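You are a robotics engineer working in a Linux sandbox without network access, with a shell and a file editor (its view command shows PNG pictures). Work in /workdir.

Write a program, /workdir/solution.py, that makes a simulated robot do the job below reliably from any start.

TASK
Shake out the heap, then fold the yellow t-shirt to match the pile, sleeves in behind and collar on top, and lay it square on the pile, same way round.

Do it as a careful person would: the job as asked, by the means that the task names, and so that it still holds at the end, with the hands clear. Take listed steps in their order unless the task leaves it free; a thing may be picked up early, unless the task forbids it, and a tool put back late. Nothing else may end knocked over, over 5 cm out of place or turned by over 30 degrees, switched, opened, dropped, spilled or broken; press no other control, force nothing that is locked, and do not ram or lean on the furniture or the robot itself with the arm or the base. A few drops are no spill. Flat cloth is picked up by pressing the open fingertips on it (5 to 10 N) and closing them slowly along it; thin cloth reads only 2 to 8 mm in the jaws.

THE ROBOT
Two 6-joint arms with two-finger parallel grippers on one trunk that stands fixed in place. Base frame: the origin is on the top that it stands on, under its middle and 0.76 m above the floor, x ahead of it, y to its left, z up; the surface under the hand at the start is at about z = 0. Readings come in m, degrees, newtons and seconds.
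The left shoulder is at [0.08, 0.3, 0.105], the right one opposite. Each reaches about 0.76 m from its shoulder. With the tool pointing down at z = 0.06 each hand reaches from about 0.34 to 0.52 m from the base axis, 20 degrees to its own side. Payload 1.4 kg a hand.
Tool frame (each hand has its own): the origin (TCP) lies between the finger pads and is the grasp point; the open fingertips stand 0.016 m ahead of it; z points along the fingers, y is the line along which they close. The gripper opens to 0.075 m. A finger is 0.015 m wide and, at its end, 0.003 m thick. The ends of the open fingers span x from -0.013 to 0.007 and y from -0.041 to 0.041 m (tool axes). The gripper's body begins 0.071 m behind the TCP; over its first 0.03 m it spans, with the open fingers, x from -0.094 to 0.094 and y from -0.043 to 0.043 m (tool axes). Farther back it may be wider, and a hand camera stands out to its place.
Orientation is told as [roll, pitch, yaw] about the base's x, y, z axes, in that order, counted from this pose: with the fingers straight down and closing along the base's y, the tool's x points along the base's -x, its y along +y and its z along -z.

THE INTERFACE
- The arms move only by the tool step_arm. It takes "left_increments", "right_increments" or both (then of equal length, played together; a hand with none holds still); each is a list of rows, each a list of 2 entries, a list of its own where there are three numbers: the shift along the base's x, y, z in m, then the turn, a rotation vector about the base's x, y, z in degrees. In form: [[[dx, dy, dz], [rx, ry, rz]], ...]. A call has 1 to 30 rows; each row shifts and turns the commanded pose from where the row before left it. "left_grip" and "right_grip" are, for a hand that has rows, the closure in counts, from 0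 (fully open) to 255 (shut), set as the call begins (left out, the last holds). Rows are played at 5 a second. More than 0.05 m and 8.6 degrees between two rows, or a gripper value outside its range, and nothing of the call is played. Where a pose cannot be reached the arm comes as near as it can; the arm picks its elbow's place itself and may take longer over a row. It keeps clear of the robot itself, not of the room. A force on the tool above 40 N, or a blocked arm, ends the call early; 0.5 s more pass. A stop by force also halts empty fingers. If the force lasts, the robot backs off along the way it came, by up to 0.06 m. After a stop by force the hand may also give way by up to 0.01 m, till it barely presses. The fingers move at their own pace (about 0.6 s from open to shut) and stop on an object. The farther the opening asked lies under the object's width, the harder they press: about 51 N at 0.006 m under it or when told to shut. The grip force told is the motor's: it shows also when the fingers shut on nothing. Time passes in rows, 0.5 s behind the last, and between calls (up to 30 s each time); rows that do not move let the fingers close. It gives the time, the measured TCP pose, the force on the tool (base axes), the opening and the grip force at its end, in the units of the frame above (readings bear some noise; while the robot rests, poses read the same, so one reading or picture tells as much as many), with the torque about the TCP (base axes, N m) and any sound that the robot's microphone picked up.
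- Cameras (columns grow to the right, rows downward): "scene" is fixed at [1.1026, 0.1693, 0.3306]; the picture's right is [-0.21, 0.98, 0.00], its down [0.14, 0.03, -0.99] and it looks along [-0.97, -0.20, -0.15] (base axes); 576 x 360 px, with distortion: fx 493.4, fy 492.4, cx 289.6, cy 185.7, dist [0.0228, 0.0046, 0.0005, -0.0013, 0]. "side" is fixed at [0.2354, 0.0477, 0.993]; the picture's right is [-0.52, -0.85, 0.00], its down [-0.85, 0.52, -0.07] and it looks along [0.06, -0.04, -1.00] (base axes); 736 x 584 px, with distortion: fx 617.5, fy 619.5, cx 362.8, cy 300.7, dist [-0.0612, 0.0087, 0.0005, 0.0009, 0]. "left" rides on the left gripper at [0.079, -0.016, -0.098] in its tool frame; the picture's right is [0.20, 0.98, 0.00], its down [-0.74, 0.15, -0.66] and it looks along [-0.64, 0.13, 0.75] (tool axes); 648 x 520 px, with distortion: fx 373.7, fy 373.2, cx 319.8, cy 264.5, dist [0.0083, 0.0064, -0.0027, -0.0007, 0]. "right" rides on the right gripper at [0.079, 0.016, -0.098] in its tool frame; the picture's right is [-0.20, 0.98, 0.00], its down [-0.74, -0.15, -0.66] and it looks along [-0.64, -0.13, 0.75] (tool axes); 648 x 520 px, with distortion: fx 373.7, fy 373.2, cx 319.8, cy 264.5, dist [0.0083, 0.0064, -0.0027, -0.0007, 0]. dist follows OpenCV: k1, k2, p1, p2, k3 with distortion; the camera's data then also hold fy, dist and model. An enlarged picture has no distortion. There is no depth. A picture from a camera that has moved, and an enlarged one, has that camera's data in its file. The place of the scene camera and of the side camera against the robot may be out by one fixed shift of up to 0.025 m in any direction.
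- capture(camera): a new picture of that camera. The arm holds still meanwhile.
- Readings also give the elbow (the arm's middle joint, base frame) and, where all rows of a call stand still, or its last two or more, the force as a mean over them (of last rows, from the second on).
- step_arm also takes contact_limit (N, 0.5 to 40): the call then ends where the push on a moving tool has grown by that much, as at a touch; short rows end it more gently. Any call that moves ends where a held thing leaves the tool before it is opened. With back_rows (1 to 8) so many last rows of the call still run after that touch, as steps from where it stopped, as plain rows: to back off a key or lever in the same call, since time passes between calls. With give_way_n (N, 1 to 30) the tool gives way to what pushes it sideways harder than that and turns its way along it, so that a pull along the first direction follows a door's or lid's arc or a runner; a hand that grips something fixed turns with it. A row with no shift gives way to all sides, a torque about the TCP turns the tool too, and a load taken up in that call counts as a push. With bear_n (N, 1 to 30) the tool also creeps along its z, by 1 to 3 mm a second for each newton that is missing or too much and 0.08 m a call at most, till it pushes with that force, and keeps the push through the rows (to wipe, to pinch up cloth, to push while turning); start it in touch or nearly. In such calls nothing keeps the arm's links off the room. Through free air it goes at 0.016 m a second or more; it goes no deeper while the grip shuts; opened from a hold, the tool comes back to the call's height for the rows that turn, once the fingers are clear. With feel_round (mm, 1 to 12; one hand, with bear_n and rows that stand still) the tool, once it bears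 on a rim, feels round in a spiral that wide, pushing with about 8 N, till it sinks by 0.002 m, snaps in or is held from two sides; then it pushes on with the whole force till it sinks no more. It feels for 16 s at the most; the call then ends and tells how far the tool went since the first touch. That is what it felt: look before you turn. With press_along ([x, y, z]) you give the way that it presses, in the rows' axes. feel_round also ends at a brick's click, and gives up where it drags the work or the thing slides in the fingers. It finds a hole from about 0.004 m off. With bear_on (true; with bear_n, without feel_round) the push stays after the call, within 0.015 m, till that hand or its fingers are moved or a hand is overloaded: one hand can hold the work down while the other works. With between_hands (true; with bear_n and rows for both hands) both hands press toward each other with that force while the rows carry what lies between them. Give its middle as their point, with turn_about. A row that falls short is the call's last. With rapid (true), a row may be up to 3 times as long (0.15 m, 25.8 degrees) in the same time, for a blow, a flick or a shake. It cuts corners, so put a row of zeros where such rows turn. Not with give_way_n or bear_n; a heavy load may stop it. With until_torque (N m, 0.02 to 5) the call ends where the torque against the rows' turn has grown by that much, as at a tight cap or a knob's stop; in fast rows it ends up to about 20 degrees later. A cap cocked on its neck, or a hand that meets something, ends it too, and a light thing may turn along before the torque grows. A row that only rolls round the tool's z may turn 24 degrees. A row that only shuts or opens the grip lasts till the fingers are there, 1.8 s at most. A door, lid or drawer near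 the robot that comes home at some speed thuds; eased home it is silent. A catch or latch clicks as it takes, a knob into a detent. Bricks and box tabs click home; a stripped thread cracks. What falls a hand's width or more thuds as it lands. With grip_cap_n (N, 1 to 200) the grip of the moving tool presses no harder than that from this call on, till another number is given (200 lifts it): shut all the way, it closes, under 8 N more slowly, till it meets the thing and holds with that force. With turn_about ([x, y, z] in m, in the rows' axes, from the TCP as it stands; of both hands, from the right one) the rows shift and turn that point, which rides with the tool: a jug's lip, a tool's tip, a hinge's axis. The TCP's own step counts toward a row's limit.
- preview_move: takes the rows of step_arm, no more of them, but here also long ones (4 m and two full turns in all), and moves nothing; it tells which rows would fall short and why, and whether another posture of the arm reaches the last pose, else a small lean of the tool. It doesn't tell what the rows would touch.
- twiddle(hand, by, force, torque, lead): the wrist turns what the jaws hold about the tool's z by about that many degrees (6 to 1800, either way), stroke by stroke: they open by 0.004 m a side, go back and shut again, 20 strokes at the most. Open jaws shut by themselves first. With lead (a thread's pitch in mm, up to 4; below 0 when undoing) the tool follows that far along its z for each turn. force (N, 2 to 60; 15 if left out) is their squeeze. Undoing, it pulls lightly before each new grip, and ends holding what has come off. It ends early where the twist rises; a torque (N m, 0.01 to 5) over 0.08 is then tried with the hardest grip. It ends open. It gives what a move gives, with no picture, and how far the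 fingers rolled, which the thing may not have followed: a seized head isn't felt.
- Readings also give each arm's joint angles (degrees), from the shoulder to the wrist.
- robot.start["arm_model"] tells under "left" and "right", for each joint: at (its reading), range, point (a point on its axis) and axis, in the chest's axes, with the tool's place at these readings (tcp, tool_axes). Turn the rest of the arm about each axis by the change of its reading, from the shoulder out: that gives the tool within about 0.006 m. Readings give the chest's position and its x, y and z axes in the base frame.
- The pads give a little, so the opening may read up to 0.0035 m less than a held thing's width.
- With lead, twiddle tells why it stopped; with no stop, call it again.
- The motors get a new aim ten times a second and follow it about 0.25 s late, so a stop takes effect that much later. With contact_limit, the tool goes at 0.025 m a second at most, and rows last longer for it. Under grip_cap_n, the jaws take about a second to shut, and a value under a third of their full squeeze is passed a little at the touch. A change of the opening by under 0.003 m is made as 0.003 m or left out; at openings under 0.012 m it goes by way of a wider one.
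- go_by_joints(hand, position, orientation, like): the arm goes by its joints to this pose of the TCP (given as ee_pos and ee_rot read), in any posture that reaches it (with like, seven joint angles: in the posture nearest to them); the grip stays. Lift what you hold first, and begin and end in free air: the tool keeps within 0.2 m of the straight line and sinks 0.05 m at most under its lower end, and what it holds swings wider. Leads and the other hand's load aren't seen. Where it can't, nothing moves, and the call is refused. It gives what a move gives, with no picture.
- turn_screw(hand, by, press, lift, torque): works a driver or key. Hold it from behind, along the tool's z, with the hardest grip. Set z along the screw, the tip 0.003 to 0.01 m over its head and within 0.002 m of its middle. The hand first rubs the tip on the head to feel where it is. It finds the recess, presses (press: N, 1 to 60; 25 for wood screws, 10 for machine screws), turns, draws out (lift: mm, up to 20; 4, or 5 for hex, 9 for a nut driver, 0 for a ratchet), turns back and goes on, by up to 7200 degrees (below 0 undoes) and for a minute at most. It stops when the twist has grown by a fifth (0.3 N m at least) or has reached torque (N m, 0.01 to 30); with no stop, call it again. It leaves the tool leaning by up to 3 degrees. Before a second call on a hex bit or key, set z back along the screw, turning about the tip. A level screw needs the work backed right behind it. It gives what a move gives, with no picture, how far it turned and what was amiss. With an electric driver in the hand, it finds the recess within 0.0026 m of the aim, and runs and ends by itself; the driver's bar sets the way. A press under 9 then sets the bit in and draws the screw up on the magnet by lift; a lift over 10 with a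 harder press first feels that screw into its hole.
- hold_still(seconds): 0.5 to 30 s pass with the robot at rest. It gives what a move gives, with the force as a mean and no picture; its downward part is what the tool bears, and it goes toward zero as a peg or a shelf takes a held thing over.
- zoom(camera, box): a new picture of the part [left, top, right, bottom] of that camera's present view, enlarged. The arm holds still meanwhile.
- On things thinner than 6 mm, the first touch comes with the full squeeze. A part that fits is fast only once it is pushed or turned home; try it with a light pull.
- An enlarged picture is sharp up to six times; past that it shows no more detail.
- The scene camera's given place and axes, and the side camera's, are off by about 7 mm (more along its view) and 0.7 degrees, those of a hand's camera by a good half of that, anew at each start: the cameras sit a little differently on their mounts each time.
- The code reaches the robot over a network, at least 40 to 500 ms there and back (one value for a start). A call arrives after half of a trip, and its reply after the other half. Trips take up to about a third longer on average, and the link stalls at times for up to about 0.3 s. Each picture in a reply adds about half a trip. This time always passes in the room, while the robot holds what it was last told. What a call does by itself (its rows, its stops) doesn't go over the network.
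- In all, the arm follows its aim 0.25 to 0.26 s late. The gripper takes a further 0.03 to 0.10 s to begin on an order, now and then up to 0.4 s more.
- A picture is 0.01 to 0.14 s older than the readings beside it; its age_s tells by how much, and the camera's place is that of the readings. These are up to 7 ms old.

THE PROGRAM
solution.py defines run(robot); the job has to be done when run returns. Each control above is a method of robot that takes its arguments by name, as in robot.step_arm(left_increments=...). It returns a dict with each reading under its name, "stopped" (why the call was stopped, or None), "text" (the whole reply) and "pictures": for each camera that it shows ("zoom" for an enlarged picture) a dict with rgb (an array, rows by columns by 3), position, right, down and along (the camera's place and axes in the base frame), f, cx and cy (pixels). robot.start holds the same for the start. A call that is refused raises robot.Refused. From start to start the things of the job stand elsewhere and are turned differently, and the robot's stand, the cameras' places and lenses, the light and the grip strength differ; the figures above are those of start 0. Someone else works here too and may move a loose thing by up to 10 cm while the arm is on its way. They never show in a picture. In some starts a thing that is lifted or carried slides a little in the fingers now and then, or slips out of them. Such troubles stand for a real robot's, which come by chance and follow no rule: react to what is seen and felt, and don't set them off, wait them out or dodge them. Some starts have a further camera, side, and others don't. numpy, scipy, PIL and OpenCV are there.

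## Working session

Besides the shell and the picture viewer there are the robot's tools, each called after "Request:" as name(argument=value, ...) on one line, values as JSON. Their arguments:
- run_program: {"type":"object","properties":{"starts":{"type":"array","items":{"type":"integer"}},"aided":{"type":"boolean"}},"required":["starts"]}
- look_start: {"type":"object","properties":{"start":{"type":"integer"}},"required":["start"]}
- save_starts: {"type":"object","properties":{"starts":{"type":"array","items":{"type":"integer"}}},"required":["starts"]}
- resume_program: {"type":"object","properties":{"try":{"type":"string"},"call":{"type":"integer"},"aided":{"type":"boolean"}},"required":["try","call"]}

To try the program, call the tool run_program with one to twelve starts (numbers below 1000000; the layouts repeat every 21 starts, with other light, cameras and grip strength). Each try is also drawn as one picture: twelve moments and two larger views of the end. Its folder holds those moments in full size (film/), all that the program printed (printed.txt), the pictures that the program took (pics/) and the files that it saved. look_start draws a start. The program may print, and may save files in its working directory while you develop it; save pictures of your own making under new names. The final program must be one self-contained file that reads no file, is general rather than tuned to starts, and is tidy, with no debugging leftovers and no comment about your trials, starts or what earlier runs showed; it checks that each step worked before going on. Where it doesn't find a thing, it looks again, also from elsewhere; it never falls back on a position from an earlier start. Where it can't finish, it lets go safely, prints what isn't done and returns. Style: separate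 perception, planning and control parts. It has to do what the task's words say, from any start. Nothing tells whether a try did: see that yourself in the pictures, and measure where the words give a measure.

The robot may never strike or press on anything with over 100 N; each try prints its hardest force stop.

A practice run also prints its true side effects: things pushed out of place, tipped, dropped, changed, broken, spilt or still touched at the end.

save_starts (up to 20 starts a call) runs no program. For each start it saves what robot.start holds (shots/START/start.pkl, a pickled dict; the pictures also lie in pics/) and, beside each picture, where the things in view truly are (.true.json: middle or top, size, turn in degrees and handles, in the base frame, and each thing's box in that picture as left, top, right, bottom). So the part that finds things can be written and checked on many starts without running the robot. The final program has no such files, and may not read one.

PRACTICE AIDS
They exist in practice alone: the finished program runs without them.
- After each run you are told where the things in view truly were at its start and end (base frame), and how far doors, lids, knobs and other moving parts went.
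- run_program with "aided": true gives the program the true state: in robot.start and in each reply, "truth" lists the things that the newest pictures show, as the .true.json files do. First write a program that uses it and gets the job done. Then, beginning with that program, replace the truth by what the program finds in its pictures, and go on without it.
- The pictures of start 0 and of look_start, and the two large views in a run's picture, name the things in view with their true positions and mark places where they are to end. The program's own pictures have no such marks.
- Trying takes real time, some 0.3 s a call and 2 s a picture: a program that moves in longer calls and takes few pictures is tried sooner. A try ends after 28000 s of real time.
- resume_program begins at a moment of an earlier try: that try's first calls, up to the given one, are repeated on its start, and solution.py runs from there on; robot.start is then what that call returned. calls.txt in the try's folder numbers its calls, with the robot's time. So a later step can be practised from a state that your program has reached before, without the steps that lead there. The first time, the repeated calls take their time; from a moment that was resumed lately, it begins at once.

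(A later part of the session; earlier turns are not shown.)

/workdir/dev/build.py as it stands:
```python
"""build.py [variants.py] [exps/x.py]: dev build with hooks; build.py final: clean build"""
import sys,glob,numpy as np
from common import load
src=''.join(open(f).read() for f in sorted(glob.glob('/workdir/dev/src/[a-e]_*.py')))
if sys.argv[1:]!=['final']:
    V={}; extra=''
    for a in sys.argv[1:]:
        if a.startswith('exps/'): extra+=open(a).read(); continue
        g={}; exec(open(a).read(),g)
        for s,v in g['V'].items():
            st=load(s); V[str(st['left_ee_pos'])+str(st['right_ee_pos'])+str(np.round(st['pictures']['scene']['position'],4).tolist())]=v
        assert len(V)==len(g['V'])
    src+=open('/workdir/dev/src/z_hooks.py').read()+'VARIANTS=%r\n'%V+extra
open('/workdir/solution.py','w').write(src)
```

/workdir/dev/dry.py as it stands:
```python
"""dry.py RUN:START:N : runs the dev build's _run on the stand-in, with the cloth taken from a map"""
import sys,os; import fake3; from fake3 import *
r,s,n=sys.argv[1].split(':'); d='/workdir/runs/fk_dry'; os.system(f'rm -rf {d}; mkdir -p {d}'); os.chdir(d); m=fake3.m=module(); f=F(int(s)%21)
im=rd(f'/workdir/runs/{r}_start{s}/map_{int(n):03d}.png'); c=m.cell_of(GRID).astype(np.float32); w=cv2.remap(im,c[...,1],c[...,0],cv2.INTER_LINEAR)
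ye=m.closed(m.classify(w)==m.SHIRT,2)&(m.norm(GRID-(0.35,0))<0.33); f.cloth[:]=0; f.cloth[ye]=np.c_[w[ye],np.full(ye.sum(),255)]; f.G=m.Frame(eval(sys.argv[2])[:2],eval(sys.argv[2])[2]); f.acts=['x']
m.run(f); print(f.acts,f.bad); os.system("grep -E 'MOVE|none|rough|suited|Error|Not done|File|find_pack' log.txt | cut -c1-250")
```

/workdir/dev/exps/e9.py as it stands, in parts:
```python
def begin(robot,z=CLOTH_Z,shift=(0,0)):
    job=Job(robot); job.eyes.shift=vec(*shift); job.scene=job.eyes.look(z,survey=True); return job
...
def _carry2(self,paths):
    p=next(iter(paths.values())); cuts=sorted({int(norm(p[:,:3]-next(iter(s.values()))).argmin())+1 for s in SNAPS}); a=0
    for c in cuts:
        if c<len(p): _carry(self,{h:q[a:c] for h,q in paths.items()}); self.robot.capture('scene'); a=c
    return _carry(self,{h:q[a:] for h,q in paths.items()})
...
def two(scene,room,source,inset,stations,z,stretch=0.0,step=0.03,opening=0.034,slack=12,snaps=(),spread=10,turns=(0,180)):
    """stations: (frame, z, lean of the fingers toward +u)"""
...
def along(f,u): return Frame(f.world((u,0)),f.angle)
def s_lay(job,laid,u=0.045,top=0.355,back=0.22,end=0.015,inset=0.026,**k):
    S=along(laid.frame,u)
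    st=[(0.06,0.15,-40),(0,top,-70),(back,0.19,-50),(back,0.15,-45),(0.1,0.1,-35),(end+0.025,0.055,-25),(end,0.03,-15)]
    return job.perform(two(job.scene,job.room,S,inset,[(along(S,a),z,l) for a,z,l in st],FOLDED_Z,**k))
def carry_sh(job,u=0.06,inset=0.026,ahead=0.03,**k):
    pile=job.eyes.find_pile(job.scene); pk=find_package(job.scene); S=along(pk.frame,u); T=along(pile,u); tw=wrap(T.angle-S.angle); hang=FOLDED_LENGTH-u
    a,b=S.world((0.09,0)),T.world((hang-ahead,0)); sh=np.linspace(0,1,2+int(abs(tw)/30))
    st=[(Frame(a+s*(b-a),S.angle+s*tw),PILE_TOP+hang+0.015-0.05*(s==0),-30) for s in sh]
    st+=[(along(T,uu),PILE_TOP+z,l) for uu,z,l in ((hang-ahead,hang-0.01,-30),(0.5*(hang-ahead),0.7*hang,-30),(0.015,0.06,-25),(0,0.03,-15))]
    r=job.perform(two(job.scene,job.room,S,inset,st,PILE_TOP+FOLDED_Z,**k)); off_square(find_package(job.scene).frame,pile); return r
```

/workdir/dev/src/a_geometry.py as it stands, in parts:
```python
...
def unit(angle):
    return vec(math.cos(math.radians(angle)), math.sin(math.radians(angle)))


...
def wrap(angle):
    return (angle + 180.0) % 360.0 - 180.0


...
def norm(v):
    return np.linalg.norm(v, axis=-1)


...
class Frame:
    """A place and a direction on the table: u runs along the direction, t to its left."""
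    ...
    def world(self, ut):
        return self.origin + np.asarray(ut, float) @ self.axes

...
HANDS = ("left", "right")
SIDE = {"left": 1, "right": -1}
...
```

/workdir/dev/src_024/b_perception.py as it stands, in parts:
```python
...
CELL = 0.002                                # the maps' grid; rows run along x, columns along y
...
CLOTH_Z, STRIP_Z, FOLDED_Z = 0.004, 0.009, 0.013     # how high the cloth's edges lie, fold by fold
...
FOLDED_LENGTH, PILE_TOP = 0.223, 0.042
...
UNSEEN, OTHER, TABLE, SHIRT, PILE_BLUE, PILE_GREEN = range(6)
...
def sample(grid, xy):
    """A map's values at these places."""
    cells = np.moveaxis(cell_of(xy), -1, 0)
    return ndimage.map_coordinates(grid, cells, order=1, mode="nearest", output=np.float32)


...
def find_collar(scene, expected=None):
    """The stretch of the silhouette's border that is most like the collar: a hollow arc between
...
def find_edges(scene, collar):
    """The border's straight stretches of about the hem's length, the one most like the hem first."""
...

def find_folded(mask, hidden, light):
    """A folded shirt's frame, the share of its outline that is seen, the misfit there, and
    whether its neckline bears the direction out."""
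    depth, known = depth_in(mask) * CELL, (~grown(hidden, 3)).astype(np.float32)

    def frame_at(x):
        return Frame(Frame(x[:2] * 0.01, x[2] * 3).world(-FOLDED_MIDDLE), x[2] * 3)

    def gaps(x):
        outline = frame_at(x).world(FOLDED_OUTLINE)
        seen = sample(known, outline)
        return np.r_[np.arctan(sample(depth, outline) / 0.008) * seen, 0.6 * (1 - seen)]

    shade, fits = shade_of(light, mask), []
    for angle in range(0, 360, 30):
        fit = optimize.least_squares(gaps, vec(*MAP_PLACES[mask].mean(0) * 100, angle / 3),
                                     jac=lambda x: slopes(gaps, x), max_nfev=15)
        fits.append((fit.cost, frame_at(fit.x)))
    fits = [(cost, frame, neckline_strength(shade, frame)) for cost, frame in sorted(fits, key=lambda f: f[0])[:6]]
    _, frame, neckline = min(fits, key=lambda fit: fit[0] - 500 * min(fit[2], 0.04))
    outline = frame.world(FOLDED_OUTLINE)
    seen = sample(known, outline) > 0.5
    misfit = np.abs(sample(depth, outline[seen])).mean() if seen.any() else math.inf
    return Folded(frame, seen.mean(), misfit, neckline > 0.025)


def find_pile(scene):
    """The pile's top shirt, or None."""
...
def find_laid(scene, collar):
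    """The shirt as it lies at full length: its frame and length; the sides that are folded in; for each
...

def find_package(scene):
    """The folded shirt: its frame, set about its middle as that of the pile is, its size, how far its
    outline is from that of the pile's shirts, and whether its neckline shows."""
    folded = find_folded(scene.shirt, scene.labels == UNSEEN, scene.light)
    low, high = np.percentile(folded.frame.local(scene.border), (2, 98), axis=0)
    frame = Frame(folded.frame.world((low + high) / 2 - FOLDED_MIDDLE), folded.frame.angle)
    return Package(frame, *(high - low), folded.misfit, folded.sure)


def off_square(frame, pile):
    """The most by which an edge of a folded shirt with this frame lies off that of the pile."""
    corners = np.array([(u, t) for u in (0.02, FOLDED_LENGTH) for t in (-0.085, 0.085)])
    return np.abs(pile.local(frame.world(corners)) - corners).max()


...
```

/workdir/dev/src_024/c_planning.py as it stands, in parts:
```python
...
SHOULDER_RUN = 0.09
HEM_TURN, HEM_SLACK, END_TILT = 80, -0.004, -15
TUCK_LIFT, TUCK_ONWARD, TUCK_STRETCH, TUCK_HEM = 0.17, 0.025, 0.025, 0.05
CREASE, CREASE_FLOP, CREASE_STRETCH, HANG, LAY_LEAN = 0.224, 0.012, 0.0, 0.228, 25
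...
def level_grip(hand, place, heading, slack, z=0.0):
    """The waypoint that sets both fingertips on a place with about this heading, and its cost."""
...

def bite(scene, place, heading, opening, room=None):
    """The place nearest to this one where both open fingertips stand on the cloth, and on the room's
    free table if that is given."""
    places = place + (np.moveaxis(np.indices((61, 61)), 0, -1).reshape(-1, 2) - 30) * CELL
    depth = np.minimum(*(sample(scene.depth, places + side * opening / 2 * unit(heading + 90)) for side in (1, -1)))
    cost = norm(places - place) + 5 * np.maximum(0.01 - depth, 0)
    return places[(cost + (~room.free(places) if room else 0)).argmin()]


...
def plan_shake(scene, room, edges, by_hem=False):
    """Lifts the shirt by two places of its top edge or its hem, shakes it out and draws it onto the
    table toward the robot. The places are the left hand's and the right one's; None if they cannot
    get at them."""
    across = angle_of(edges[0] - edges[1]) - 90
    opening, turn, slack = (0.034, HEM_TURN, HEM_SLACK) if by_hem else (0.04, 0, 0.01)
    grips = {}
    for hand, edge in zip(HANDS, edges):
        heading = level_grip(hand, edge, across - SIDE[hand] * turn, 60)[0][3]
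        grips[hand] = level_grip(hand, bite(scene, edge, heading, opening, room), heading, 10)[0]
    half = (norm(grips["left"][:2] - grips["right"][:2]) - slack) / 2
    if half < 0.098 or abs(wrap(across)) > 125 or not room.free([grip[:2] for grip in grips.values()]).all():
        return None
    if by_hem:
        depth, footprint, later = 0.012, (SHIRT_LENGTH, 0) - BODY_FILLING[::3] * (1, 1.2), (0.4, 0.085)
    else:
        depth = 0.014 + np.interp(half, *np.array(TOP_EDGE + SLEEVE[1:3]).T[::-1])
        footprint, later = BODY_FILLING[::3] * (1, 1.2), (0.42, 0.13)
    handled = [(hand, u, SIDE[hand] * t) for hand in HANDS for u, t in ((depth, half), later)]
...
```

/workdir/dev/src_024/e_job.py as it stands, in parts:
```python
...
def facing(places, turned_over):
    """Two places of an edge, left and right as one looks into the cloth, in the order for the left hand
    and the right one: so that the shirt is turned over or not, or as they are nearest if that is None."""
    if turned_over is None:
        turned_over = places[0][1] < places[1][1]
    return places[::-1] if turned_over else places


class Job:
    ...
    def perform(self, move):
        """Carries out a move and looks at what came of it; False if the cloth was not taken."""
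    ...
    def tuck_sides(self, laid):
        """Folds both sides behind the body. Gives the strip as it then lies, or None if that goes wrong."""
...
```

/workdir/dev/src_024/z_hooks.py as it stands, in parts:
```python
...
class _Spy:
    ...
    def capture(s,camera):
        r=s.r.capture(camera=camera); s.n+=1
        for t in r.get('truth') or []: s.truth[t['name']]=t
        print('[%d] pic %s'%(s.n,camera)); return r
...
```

View /workdir/dev/out/m.png

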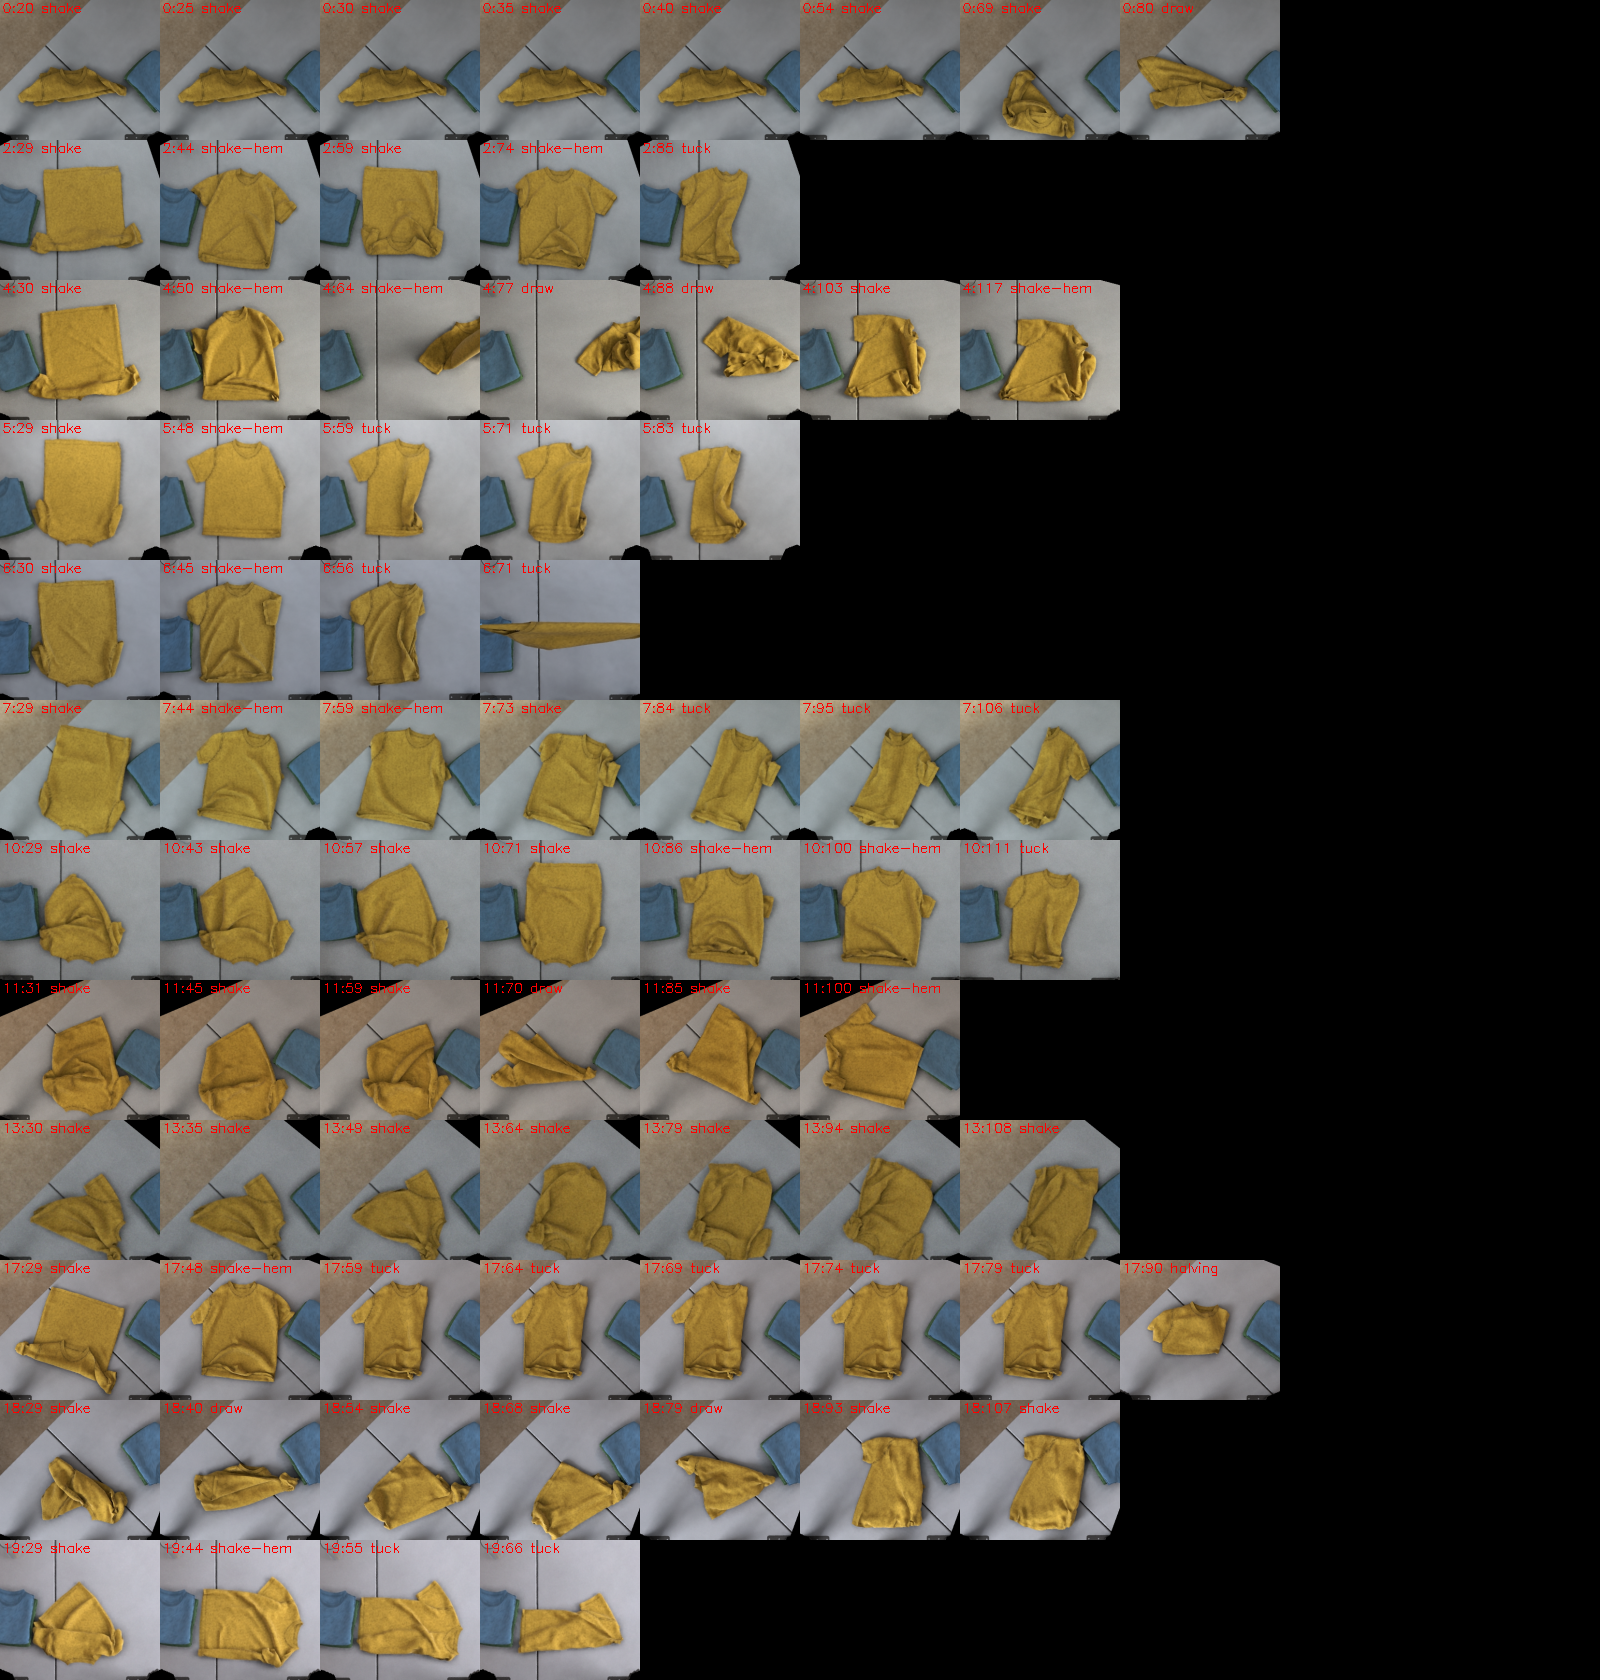

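```bash
cd /workdir/dev; python3 - <<'EOF'
p='src/c_planning.py'; s=open(p).read()
s=s.replace('''def bite(scene, place, heading, opening, room=None):
    """The place nearest to this one where both open fingertips stand on the cloth, and on the room's
    free table if that is given."""
    places = place + (np.moveaxis(np.indices((61, 61)), 0, -1).reshape(-1, 2) - 30) * CELL
    depth = np.minimum(*(sample(scene.depth, places + side * opening / 2 * unit(heading + 90)) for side in (1, -1)))
    cost = norm(places - place) + 5 * np.maximum(0.01 - depth, 0)
''','''def bite(scene, place, heading, opening, room=None, margin=0.01):
    """The place nearest to this one where both open fingertips stand on the cloth by the margin, and
    on the room's free table if that is given."""
    places = place + (np.moveaxis(np.indices((61, 61)), 0, -1).reshape(-1, 2) - 30) * CELL
    depth = np.minimum(*(sample(scene.depth, places + side * opening / 2 * unit(heading + 90)) for side in (1, -1)))
    cost = norm(places - place) + 5 * np.maximum(margin - depth, 0)
''')
s=s.replace('''    opening, turn, slack = (0.034, HEM_TURN, HEM_SLACK) if by_hem else (0.04, 0, 0.01)
    grips = {}
    for hand, edge in zip(HANDS, edges):
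        heading = level_grip(hand, edge, across - SIDE[hand] * turn, 60)[0][3]
        grips[hand] = level_grip(hand, bite(scene, edge, heading, opening, room), heading, 10)[0]
''','''    opening, margin, turn, slack = (HEM_OPENING, HEM_MARGIN, HEM_TURN, HEM_SLACK) if by_hem else (0.04, 0.01, 0, 0.01)
    grips = {}
    for hand, edge in zip(HANDS, edges):
        edge = edge + by_hem * 0.018 * unit(across - SIDE[hand] * 90)
        heading = level_grip(hand, edge, across - SIDE[hand] * turn, 60)[0][3]
        grips[hand] = level_grip(hand, bite(scene, edge, heading, opening, room, margin), heading, 10)[0]
''')
s=s.replace("HEM_TURN, HEM_SLACK, END_TILT = 80, -0.004, -15","HEM_TURN, HEM_SLACK, END_TILT, HEM_OPENING, HEM_MARGIN = 80, -0.004, -15, 0.028, 0.0")
open(p,'w').write(s)
EOF
grep -n -A12 "LOOK 29" ../runs/023_start47/log.txt | cut -c1-260; grep -n "^\[3[3-9]\]\|^\[4[0-2]\]" ../runs/023_start47/log.txt | cut -c1-200
cat > exps/r.py <<'EOF'
def _run(robot):
    global TUCK_HEM
    job=begin(robot,shift=(0.003,0.006)); TUCK_HEM=0.028
    c=find_collar(job.scene); e=find_edges(job.scene,c)
    job.perform(plan_shake(job.scene,job.room,facing(e[0].ends,None),by_hem=True))
    laid=find_laid(job.scene,find_collar(job.scene))
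    if laid.length>0.425: job.tuck_sides(laid)
EOF
python3 build.py exps/e9.py exps/r.py; python3 dry.py 023:47:29 "(0.1,0.0,0)"
```

```text
44:    LOOK 29 views 1 area 0.1126 centre [0.341, -0.008] shift [0.003, 0.006] TRUTH c [0.304, -0.012, 0.006] top 0.027 open 0.76 neck [0.27, -0.026, 0.003] own [[0.472, 0.179, 0.01], [0.534, -0.125, 0.006], [0.237, -0.235, 0.011], [0.2, 0.186, 0.001]]
45-    find_collar [([0.528,-0.064],-169.7),1.818,0.008]
46-    find_edges [[2.2326,[[0.539,-0.122],[0.471,0.176]]],[0.1269,[[0.289,-0.181],[0.539,-0.122]]]]
47-    roomiest ([0.17,0.0],0.0)
48-    suited (['left','right'],0.3914)
49-    MOVE shake-hem   cpu 2.3 {'l': [[0.45,0.16,0.0,-67.33,5.35,0.01],[0.18,0.14,0.01,-88.12,10.3,3.33]],'r': [[0.51,-0.12,0.0,93.05,8.22,-0.03],[0.18,-0.14,0.01,88.03,9.62,-3.5]]}
50-[30] hover   t=57.5 w=616 |l14 [0.447,0.158,0.053] [1,-6,-67] F[-1,0,1] g0.034 |r14 [0.513,-0.116,0.056] [-6,-8,93] F[-11,-4,-3] g0.034  
51-[31] pic left
52-    offset_seen [[0.0,-0.008],0.002]
53-[32] pic right
54-    offset_seen [[0.0,0.0],0.0012]
55-[33] pinch   t=58.8 w=624 |l1 [0.45,0.154,0.012] [0,-5,-67] F[-1,2,1] g0.034 |r1 [0.511,-0.12,0.01] [0,-8,93] F[-11,-4,-3] g0.034  
56-[34] pinch   t=60.2 w=640 |l4 [0.452,0.154,0.003] [0,-5,-67] F[0,0,2] g0.034 |r4 [0.512,-0.12,0.004] [0,-8,93] F[2,2,4] g0.034  
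55:[33] pinch   t=58.8 w=624 |l1 [0.45,0.154,0.012] [0,-5,-67] F[-1,2,1] g0.034 |r1 [0.511,-0.12,0.01] [0,-8,93] F[-11,-4,-3] g0.034  
56:[34] pinch   t=60.2 w=640 |l4 [0.452,0.154,0.003] [0,-5,-67] F[0,0,2] g0.034 |r4 [0.512,-0.12,0.004] [0,-8,93] F[2,2,4] g0.034  
57:[35] pinch   t=61.6 w=660 |l4 [0.453,0.154,0.003] [1,-5,-68] F[-2,0,5] g0.0028 |r4 [0.513,-0.119,0.004] [-1,-8,93] F[-2,-1,2] g0.0026  
58:[36] carry   t=65.2 w=702 |l15 [0.396,0.14,0.483] [87,-10,-91] F[-1,2,-3] g0.0028 |r15 [0.397,-0.141,0.484] [-88,-10,91] F[-1,-1,-1] g0.0025  
59:[37] shake   t=67.4 w=736 |l8 [0.391,0.144,0.485] [88,-11,-91] F[0,1,-3] g0.0028 |r8 [0.397,-0.145,0.489] [-89,-10,91] F[0,-1,-2] g0.0025  
60:[38] pic scene
61:[39] carry   t=72.6 w=802 |l22 [0.186,0.143,0.019] [4,-10,-88] F[-2,0,0] g0.0025 |r22 [0.183,-0.141,0.017] [-5,-10,88] F[1,0,2] g0.0024  
62:[40] pic scene
63:[41] release t=74.8 w=825 |l6 [0.207,0.116,0.128] [2,-14,-89] F[-2,3,-4] g0.0254 |r6 [0.203,-0.115,0.121] [-2,-13,88] F[-2,-4,-4] g0.0254  
64:[42] park    t=78.7 w=831 |l15 [0.356,0.294,0.339] [-7,55,131] F[1,4,4] g0.0 |r15 [0.354,-0.292,0.34] [7,55,-131] F[0,0,-1] g0.0  
    suited (['left','right'],0.572)
    MOVE shake-hem   cpu 2.8 {'l': [[0.46,0.16,0.0,-68.49,3.06,0.0],[0.17,0.13,0.01,-90.9,12.65,3.19]],'r': [[0.51,-0.09,0.0,90.45,17.31,-0.03],[0.17,-0.13,0.01,90.49,12.59,-2.95]]}
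    suited (['left','right'],2.2805)
    suited (['right','left'],1.6381)
    MOVE tuck   cpu 2.9 {'r': [[0.55,-0.07,0.0,1.17,38.51,0.12],[0.56,-0.1,0.01,-13.86,29.74,33.98]],'l': [[0.19,-0.07,0.0,1.63,0.04,-0.21],[0.17,-0.1,0.01,-0.97,3.95,-9.51]]}
    suited (['left','right'],1.5192)
    suited (['right','left'],2.3069)
    MOVE tuck   cpu 2.6 {'l': [[0.54,0.06,0.0,-0.16,40.54,-0.04],[0.55,0.08,0.01,17.31,31.72,-31.57]],'r': [[0.18,0.05,0.0,0.28,3.55,0.18],[0.17,0.08,0.01,1.19,4.58,8.3]]}
['x', 'hem', '([0.6, 0.0], -180)', 'tuck', 'tuck'] []
```

Request:
resume_program(try="023_start47", call=29, aided=true)

```text
start 47: the program ran to its end; ended at 123 s after 41 calls; force stops 0; side effects: none; picture: runs/026_start47/film.png
truly, at the start (base frame, m): yellow t-shirt middle [0.229, 0.043, 0.033], its own corners (two of the hem, then the upper outer ends) [[0.153, 0.037, 0.002], [0.206, 0.045, 0.001], [0.267, -0.055, 0.001], [0.172, 0.115, 0.001]], the middle of its top edge [0.304, 0.012, 0.003], 18% lying open; folded blue t-shirt middle [0.299, 0.301, 0.031], turned -70.0 degrees; folded green t-shirt middle [0.301, 0.296, 0.01], turned -73.0 degrees; water carafe middle [0.66, 0.378, 0.105], turned 180.0 degrees; glass middle [0.657, 0.221, 0.045], turned -178.0 degrees; orange middle [0.57, 0.563, 0.038], turned -177.0 degrees; fruit bowl middle [0.605, 0.553, 0.036], turned -180.0 degrees; apple middle [0.642, 0.554, 0.037], turned -179.0 degrees
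truly, at the end (base frame, m): yellow t-shirt middle [0.391, 0.003, 0.012], its own corners (two of the hem, then the upper outer ends) [[0.18, 0.016, 0.007], [0.164, -0.037, 0.002], [0.467, -0.015, 0.001], [0.504, -0.024, 0.019]], the middle of its top edge [0.576, 0.006, 0.002], 46% lying open; folded blue t-shirt middle [0.299, 0.301, 0.031], turned -70.0 degrees; folded green t-shirt middle [0.301, 0.296, 0.01], turned -73.0 degrees; water carafe middle [0.66, 0.378, 0.105], turned 180.0 degrees; glass middle [0.657, 0.221, 0.045], turned -178.0 degrees
```

```bash
cd /workdir/dev; python3 ex.py 026 "(0.1,0.66,-0.28,0.28)" 'MOVE|none|LOOK|find_laid|pinch.*g0.00|Error|Not done|STOP|##'
```

```text
    LOOK 3 views 1 area 0.1126 centre [0.341, -0.008] shift [0.003, 0.006] TRUTH c [0.304, -0.012, 0.006] top 0.027 open 0.76 neck [0.27, -0.026, 0.003] own [[0.472, 0.179, 0.01], [0.534, -0.125, 0.006], [0.237, -0.235, 0.011], [0.2, 0.186, 0.001]]
    MOVE shake-hem   cpu 1.4 {'l': [[0.47,0.16,0.0,-67.8,3.68,0.03],[0.18,0.14,0.01,-85.7,7.18,6.2]],'r': [[0.52,-0.11,0.0,91.52,17.32,-0.04],[0.18,-0.14,0.01,87.78,12.91,-3.84]]}
[9] pinch   t=61.3 w=33 |l4 [0.468,0.152,0.003] [0,-4,-68] F[4,-1,6] g0.0022 |r4 [0.525,-0.112,0.006] [-1,-18,92] F[3,1,5] g0.0024
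    LOOK 17 views 1 area 0.1364 centre [0.371, -0.005] shift [0.003, 0.004] TRUTH c [0.387, -0.002, 0.006] top 0.034 open 0.89 neck [0.586, -0.01, 0.004] own [[0.172, 0.163, 0.018], [0.161, -0.146, 0.01], [0.446, -0.188, 0.001], [0.457, 0.185, 0.001]]
    find_laid [([0.596,-0.014],178.0),0.4389,[],{1: 0.1115,-1: 0.1142},{1: -0.0512,-1: -0.0353},1.0]
    MOVE tuck   cpu 2.0 {'r': [[0.55,-0.09,0.0,-1.35,39.72,0.01],[0.56,-0.12,0.01,-14.05,27.81,34.94]],'l': [[0.18,-0.08,0.0,-5.63,34.13,-0.15],[0.17,-0.1,0.01,-2.09,5.24,-11.88]]}
[23] pinch   t=87.4 w=236 |l4 [0.195,-0.088,0.015] [-3,-36,-4] F[-1,2,6] g0.0019 |r4 [0.559,-0.083,0.012] [2,-43,-3] F[0,0,5] g0.0026
    LOOK 28 views 1 area 0.1035 centre [0.366, 0.014] shift [0.005, 0.004] TRUTH c [0.382, 0.006, 0.007] top 0.03 open 0.7 neck [0.572, -0.042, 0.007] own [[0.171, 0.147, 0.014], [0.156, -0.041, 0.002], [0.463, -0.03, 0.001], [0.463, 0.181, 0.002]]
    find_laid [([0.586,-0.036],178.4),0.4332,[1],{1: -0.0032,-1: 0.1322},{1: 0.0069,-1: -0.0421},1.0]
    MOVE tuck   cpu 3.8 {'r': [[0.54,0.04,0.0,1.33,41.19,0.06],[0.56,0.07,0.01,15.62,37.48,11.84]],'l': [[0.18,0.05,0.0,-0.77,3.07,-0.04],[0.17,0.08,0.01,-1.55,0.07,-20.15]]}
[35] pinch   t=107.6 w=432 |l4 [0.184,0.04,0.006] [-2,-3,-1] F[2,-1,11] g0.0023 |r4 [0.537,0.065,0.014] [2,-44,0] F[0,1,5] g0.0046
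    LOOK 40 views 1 area 0.0676 centre [0.369, 0.005] shift [0.002, 0.007] TRUTH c [0.391, 0.003, 0.012] top 0.044 open 0.46 neck [0.576, 0.006, 0.002] own [[0.18, 0.016, 0.007], [0.164, -0.037, 0.002], [0.467, -0.015, 0.001], [0.504, -0.024, 0.019]]
    find_laid [([0.586,0.003],179.6),0.4195,[1,-1],{1: 0.0022,-1: 0.0013},{1: 0.0101,-1: 0.0063},1.0]
```

View /workdir/dev/out/m.png

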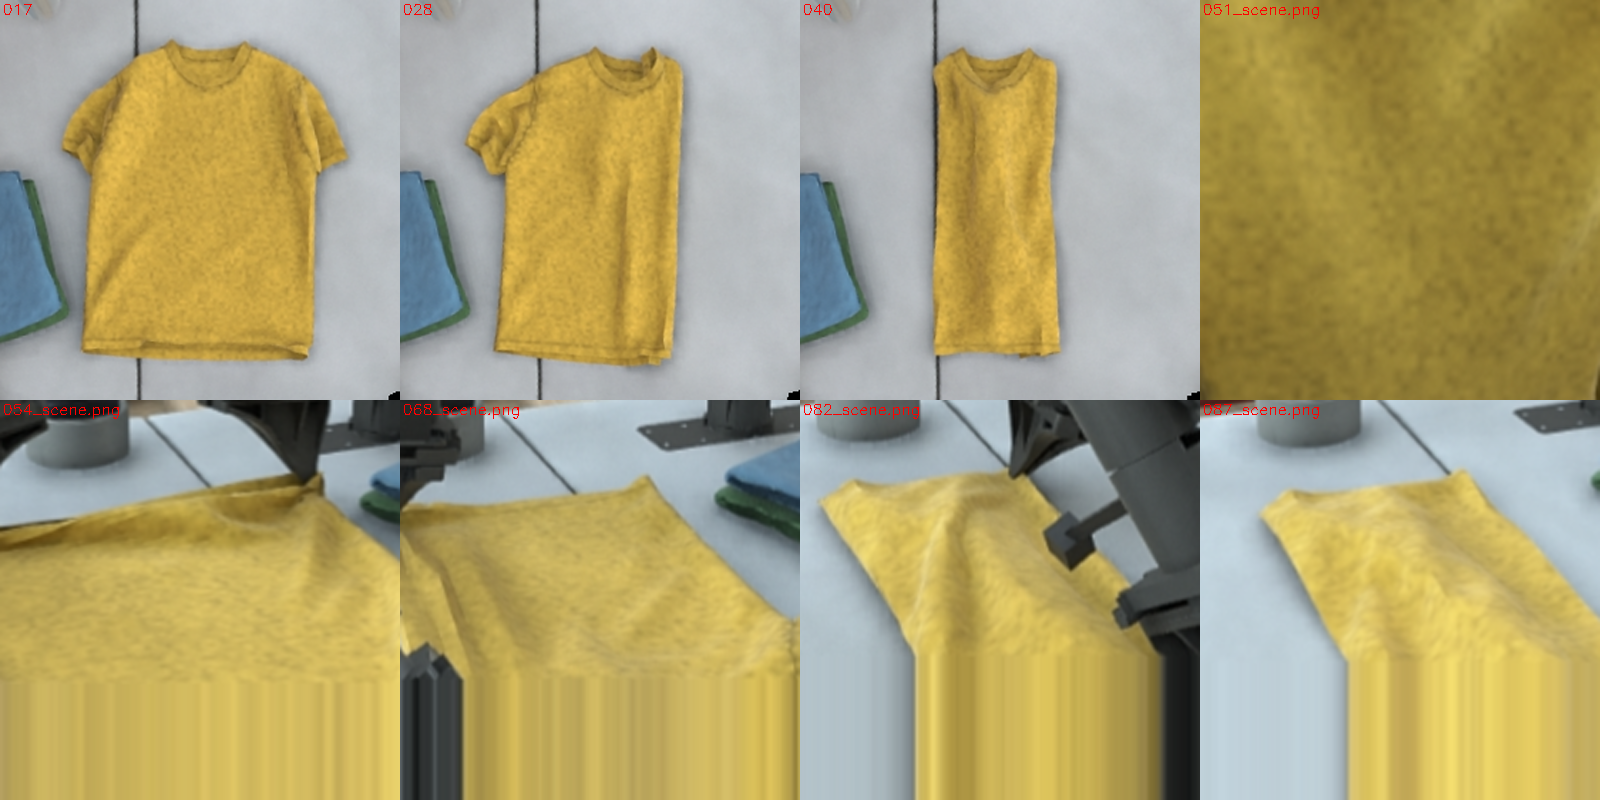

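```bash
cd /workdir/dev; python3 - <<'EOF'
p='src/b_perception.py'; s=open(p).read()
s=s.replace('''def find_folded(mask, hidden, light):''','''def find_folded(mask, hidden, light, angles=range(0, 360, 30)):''')
s=s.replace("    for angle in range(0, 360, 30):\n        fit","    for angle in angles:\n        fit")
s=s.replace("def find_package(scene):","def find_package(scene, angle):").replace("scene.labels == UNSEEN, scene.light)\n    low","scene.labels == UNSEEN, scene.light, [angle])\n    low")
open(p,'w').write(s)
p='src/c_planning.py'; s=open(p).read()
s=s.replace("0.17, 0.025, 0.025, 0.05","0.17, 0.025, 0.025, 0.028")
open(p,'w').write(s)
p='exps/e9.py'; s=open(p).read()
s=s[:s.index("def carry_sh")]+'''def carry_sh(job,angle,u=0.06,inset=0.026,ahead=0.045,**k):
    pile=job.eyes.find_pile(job.scene); pk=find_package(job.scene,angle); S=along(pk.frame,u); T=along(pile,u); tw=wrap(T.angle-S.angle); hang=pk.length-u
    a,b=S.world((0.07,0)),T.world((hang-ahead-0.02,0)); sh=np.linspace(0,1,2+int(abs(tw)/30))
    st=[(Frame(a+s*(b-a),S.angle+s*tw),PILE_TOP+hang+0.005-0.04*(s==0),-30) for s in sh]
    st+=[(along(T,uu),PILE_TOP+z,l) for uu,z,l in ((hang-ahead,hang-0.005,-32),(hang-ahead,hang-0.025,-30),(0.5*(hang-ahead),0.62*hang,-30),(0.015,0.055,-25),(0,0.03,-15))]
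    r=job.perform(two(job.scene,job.room,S,inset,st,PILE_TOP+FOLDED_Z,**k)); off_square(find_package(job.scene,pile.angle).frame,pile); return r
'''
s=s.replace("self.robot.capture('scene'); a=c","self.robot.capture('scene'); self.robot.capture('side'); a=c")
open(p,'w').write(s)
EOF
cat > exps/r.py <<'EOF'
def _run(robot):
    job=begin(robot,STRIP_Z,shift=(0.002,0.007))
    laid=find_laid(job.scene,find_collar(job.scene))
    s_lay(job,laid,snaps=(2,),end=0.035,back=0.24,inset=0.024,opening=0.03)
    carry_sh(job,laid.frame.angle,snaps=(2,))
EOF
python3 build.py exps/e9.py exps/r.py; python3 dry.py 026:47:40 "(0.586,0.003,180)"
```

```text
    rough [8.7569, 23.3017, 27.7134] [22.0, 23.0, 2.0, 2.0, 12.0, 12.0, 2.0, 2.0, 2.0]
    suited (['left','right'],3.294)
    suited (['left','right'],20.4976)
    MOVE two {'l': [[0.53,0.07,0.0,-3.69,15.9,-0.29],[0.49,0.07,0.03,-0.21,18.36,-19.05]],'r': [[0.53,-0.04,0.0,15.31,41.41,0.29],[0.49,-0.04,0.03,-0.61,19.16,19.75]]}
    find_package [([0.527,0.01],-179.9),0.22,0.1841,0.001,True]
    rough [2.8916, 15.7291, 22.0888] [13.0, 13.0, 0.0, 0.0, 0.0, 0.0, 0.0, 0.0, 0.0]
    suited (['left','right'],1.7714)
    suited (['left','right'],7.0982)
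    MOVE two {'l': [[0.47,0.08,0.0,7.09,0.95,-0.16],[0.31,0.39,0.07,21.11,14.92,-10.23]],'r': [[0.47,-0.05,0.0,8.09,32.98,0.11],[0.36,0.27,0.07,8.35,36.9,35.98]]}
    find_package [([0.394,0.346],-160.1),0.2193,0.184,0.0007,True]
['x', 'halve([0.54, 0.0], -180)', 'carry([-0.002, -0.003], 0)'] []
```

Request:
resume_program(try="026_start47", call=69, aided=true)

```text
start 47: the program ran to its end; ended at 175 s after 34 calls; force stops 0; side effects: none; picture: runs/027_start47/film.png
truly, at the start (base frame, m): yellow t-shirt middle [0.229, 0.043, 0.033], its own corners (two of the hem, then the upper outer ends) [[0.153, 0.037, 0.002], [0.206, 0.045, 0.001], [0.267, -0.055, 0.001], [0.172, 0.115, 0.001]], the middle of its top edge [0.304, 0.012, 0.003], 18% lying open; folded blue t-shirt middle [0.299, 0.301, 0.031], turned -70.0 degrees; folded green t-shirt middle [0.301, 0.296, 0.01], turned -73.0 degrees; water carafe middle [0.66, 0.378, 0.105], turned 180.0 degrees; glass middle [0.657, 0.221, 0.045], turned -178.0 degrees; orange middle [0.57, 0.563, 0.038], turned -177.0 degrees; fruit bowl middle [0.605, 0.553, 0.036], turned -180.0 degrees; apple middle [0.642, 0.554, 0.037], turned -179.0 degrees
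truly, at the end (base frame, m): yellow t-shirt middle [0.272, 0.256, 0.053], its own corners (two of the hem, then the upper outer ends) [[0.307, 0.175, 0.011], [0.276, 0.15, 0.002], [0.251, 0.223, 0.056], [0.257, 0.345, 0.046]], the middle of its top edge [0.368, 0.355, 0.045], 30% lying open; folded blue t-shirt middle [0.299, 0.301, 0.031], turned -70.0 degrees; folded green t-shirt middle [0.301, 0.296, 0.01], turned -73.0 degrees; water carafe middle [0.66, 0.378, 0.105], turned 180.0 degrees; glass middle [0.657, 0.221, 0.045], turned -178.0 degrees
```

```bash
cd /workdir/dev; python3 ex.py 027 "(0.1,0.62,-0.1,0.42)" 'MOVE|none|LOOK|find_laid|find_pack|find_pile|off_sq|carry|pinch.*g0.00|Error|Not done|STOP|##'; tail -3 ../runs/026_start47/calls.txt | cut -c1-100
```

```text
    LOOK 3 views 1 area 0.0676 centre [0.369, 0.005] shift [0.002, 0.007] TRUTH c [0.391, 0.003, 0.012] top 0.044 open 0.46 neck [0.576, 0.006, 0.002] own [[0.18, 0.016, 0.007], [0.164, -0.037, 0.002], [0.467, -0.015, 0.001], [0.504, -0.024, 0.019]]
    find_laid [([0.585,0.003],179.5),0.4176,[1,-1],{1: 0.0025,-1: 0.0011},{1: 0.0102,-1: 0.0062},1.0]
    MOVE two {'l': [[0.54,0.06,0.0,-5.95,18.78,-0.33],[0.51,0.06,0.03,-0.24,17.45,-17.3]],'r': [[0.54,-0.05,0.0,11.76,41.11,0.11],[0.51,-0.05,0.03,-0.72,17.52,17.37]]}
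[9] pinch   t=136.5 w=89 |l4 [0.543,0.056,0.01] [-1,-20,-6] F[1,-1,6] g0.004 |r4 [0.537,-0.048,0.015] [1,-44,12] F[-2,-1,3] g0.0024
[10] carry   t=142.1 w=159 |l25 [0.299,0.056,0.176] [-17,-48,2] F[0,2,-2] g0.0038 |r25 [0.28,-0.054,0.176] [16,-47,-2] F[3,3,3] g0.0024
[11] carry   t=143.0 w=172 |l1 [0.301,0.06,0.192] [-19,-49,3] F[-2,2,-5] g0.0038 |r1 [0.286,-0.052,0.195] [17,-49,-3] F[1,-1,-3] g0.0024
[14] carry   t=146.3 w=211 |l12 [0.505,0.056,0.036] [-17,-18,0] F[-9,3,-1] g0.0038 |r12 [0.493,-0.049,0.044] [17,-18,-1] F[-5,-2,-2] g0.0024
    LOOK 18 views 1 area 0.0355 centre [0.424, 0.002] shift [-0.0, 0.006] TRUTH c [0.411, 0.002, 0.021] top 0.054 open 0.26 neck [0.531, -0.003, 0.002] own [[0.408, 0.007, 0.004], [0.399, -0.038, 0.001], [0.354, -0.074, 0.018], [0.384, 0.038, 0.015]]
    find_pile [([0.395,0.338],-159.9),1.0,0.0014,True]
    find_package [([0.535,-0.032],166.4),0.2075,0.2046,0.0098,True]
    MOVE two {'l': [[0.49,0.05,0.0,-22.81,41.09,-0.11],[0.31,0.38,0.07,20.33,14.34,-14.9]],'r': [[0.47,-0.06,0.0,-18.06,2.17,0.22],[0.35,0.28,0.07,10.59,35.91,42.52]]}
[24] pinch   t=161.9 w=287 |l4 [0.498,0.035,0.016] [-1,-45,-22] F[-2,1,4] g0.0067 |r4 [0.469,-0.052,0.005] [2,-3,-18] F[-1,0,4] g0.0049
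[25] carry   t=166.4 w=323 |l19 [0.219,0.348,0.183] [-19,-25,19] F[2,-5,-4] g0.0066 |r19 [0.262,0.253,0.184] [40,-41,12] F[-4,-6,-4] g0.0047
[26] carry   t=167.2 w=329 |l1 [0.229,0.347,0.203] [-19,-29,20] F[0,-1,-2] g0.0066 |r1 [0.271,0.253,0.196] [41,-42,12] F[-2,1,-1] g0.0047
[29] carry   t=169.8 w=390 |l8 [0.31,0.376,0.082] [-14,-15,20] F[-2,-2,-1] g0.0065 |r8 [0.347,0.282,0.076] [42,-36,11] F[-7,-9,0] g0.0047
    LOOK 33 views 1 area 0.0418 centre [0.272, 0.257] shift [-0.002, 0.005] TRUTH c [0.272, 0.256, 0.053] top 0.091 open 0.3 neck [0.368, 0.355, 0.045] own [[0.307, 0.175, 0.011], [0.276, 0.15, 0.002], [0.251, 0.223, 0.056], [0.257, 0.345, 0.046]]
    find_package [([0.384,0.293],-161.3),0.237,0.2893,0.0254,False]
    off_square 0.0382
68 122.0 s step_arm
69 122.0 s capture
70 122.5 s capture
```

View /workdir/dev/out/m.png

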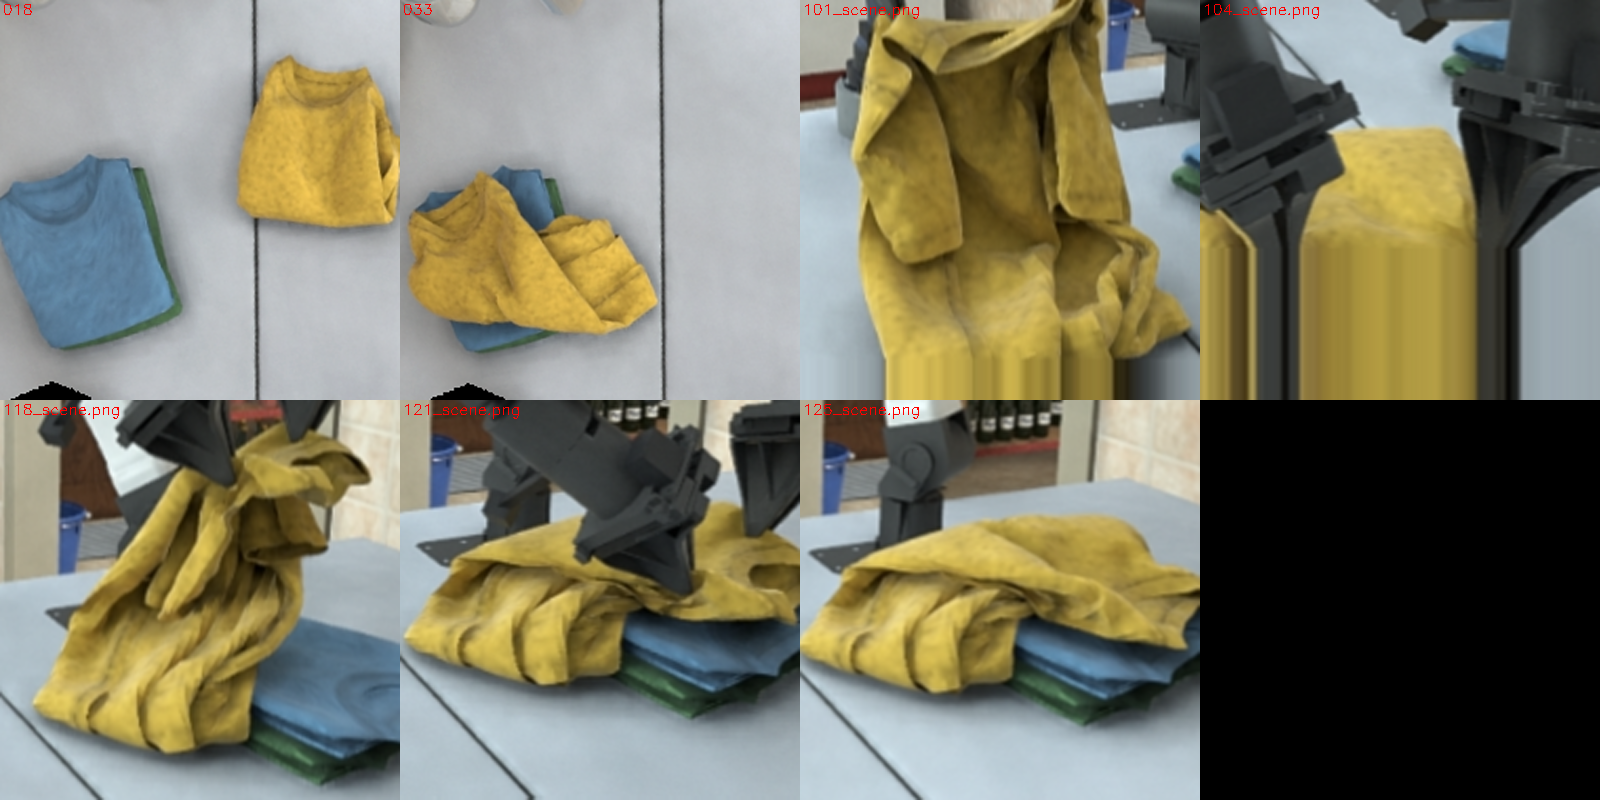

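```bash
cd /workdir/dev; cat >> exps/e9.py <<'EOF'
def halve_low(job,laid,crease=0.226,h=0.195,back=0.17,onward=0.04,inset=0.03,**k):
    S=along(laid.frame,crease)
    st=((-0.5*back,0.6*h,0),(-back,h,0),(0.05-back,h-0.025,-10),(onward-0.04,0.055,-25),(onward,0.022,-25))
    return job.perform(two(job.scene,job.room,S,inset,[(along(S,u),z,l) for u,z,l in st],FOLDED_Z,turns=(90,-90),spread=30,opening=0.036,**k))
EOF
cat > exps/r.py <<'EOF'
def _run(robot):
    job=begin(robot,STRIP_Z,shift=(0.002,0.007))
    laid=find_laid(job.scene,find_collar(job.scene))
    halve_low(job,laid,snaps=(1,))
    carry_sh(job,laid.frame.angle,snaps=(2,),opening=0.034,inset=0.028)
EOF
python3 build.py exps/e9.py exps/r.py; python3 dry.py 026:47:40 "(0.586,0.003,180)"
```

```text
    rough [12.7442, 18.3774, 20.2285] [23.0, 23.0, 3.0, 0.0, 3.0, 16.0, 22.0]
    suited (['left','right'],1.1635)
    suited (['left','right'],1.2027)
    MOVE two {'l': [[0.35,0.07,0.0,79.64,-39.61,-0.0],[0.31,0.07,0.02,68.78,-33.54,-18.17]],'r': [[0.35,-0.03,0.0,-74.8,-32.57,0.03],[0.31,-0.03,0.02,-72.04,-32.84,19.58]]}
    find_package [([0.527,0.012],-179.9),0.22,0.184,0.0009,True]
    rough [3.1931, 16.1944, 21.9797] [14.0, 14.0, 1.0, 0.0, 0.0, 0.0, 0.0, 0.0, 0.0]
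    suited (['left','right'],1.7466)
    suited (['left','right'],7.4972)
    MOVE two {'l': [[0.47,0.08,0.0,6.65,1.04,-0.14],[0.32,0.39,0.07,21.23,14.92,-10.23]],'r': [[0.47,-0.05,0.0,7.24,35.77,0.1],[0.36,0.27,0.07,7.24,37.03,35.82]]}
    find_package [([0.398,0.346],-159.3),0.2194,0.1833,0.0006,True]
['x', 'halve([0.53, 0.0], 180)', 'carry([-0.002, -0.001], 1)'] []
```

Request:
resume_program(try="026_start47", call=69, aided=true)

```text
start 47: the program ran to its end; ended at 164 s after 33 calls; force stops 0; side effects: none; picture: runs/028_start47/film.png
truly, at the start (base frame, m): yellow t-shirt middle [0.229, 0.043, 0.033], its own corners (two of the hem, then the upper outer ends) [[0.153, 0.037, 0.002], [0.206, 0.045, 0.001], [0.267, -0.055, 0.001], [0.172, 0.115, 0.001]], the middle of its top edge [0.304, 0.012, 0.003], 18% lying open; folded blue t-shirt middle [0.299, 0.301, 0.031], turned -70.0 degrees; folded green t-shirt middle [0.301, 0.296, 0.01], turned -73.0 degrees; water carafe middle [0.66, 0.378, 0.105], turned 180.0 degrees; glass middle [0.657, 0.221, 0.045], turned -178.0 degrees; orange middle [0.57, 0.563, 0.038], turned -177.0 degrees; fruit bowl middle [0.605, 0.553, 0.036], turned -180.0 degrees; apple middle [0.642, 0.554, 0.037], turned -179.0 degrees
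truly, at the end (base frame, m): yellow t-shirt middle [0.277, 0.252, 0.051], its own corners (two of the hem, then the upper outer ends) [[0.338, 0.182, 0.004], [0.25, 0.049, 0.002], [0.282, 0.221, 0.06], [0.294, 0.315, 0.051]], the middle of its top edge [0.392, 0.33, 0.043], 36% lying open; folded blue t-shirt middle [0.299, 0.301, 0.031], turned -70.0 degrees; folded green t-shirt middle [0.301, 0.296, 0.01], turned -73.0 degrees; water carafe middle [0.66, 0.378, 0.105], turned 180.0 degrees; glass middle [0.657, 0.221, 0.045], turned -178.0 degrees
```

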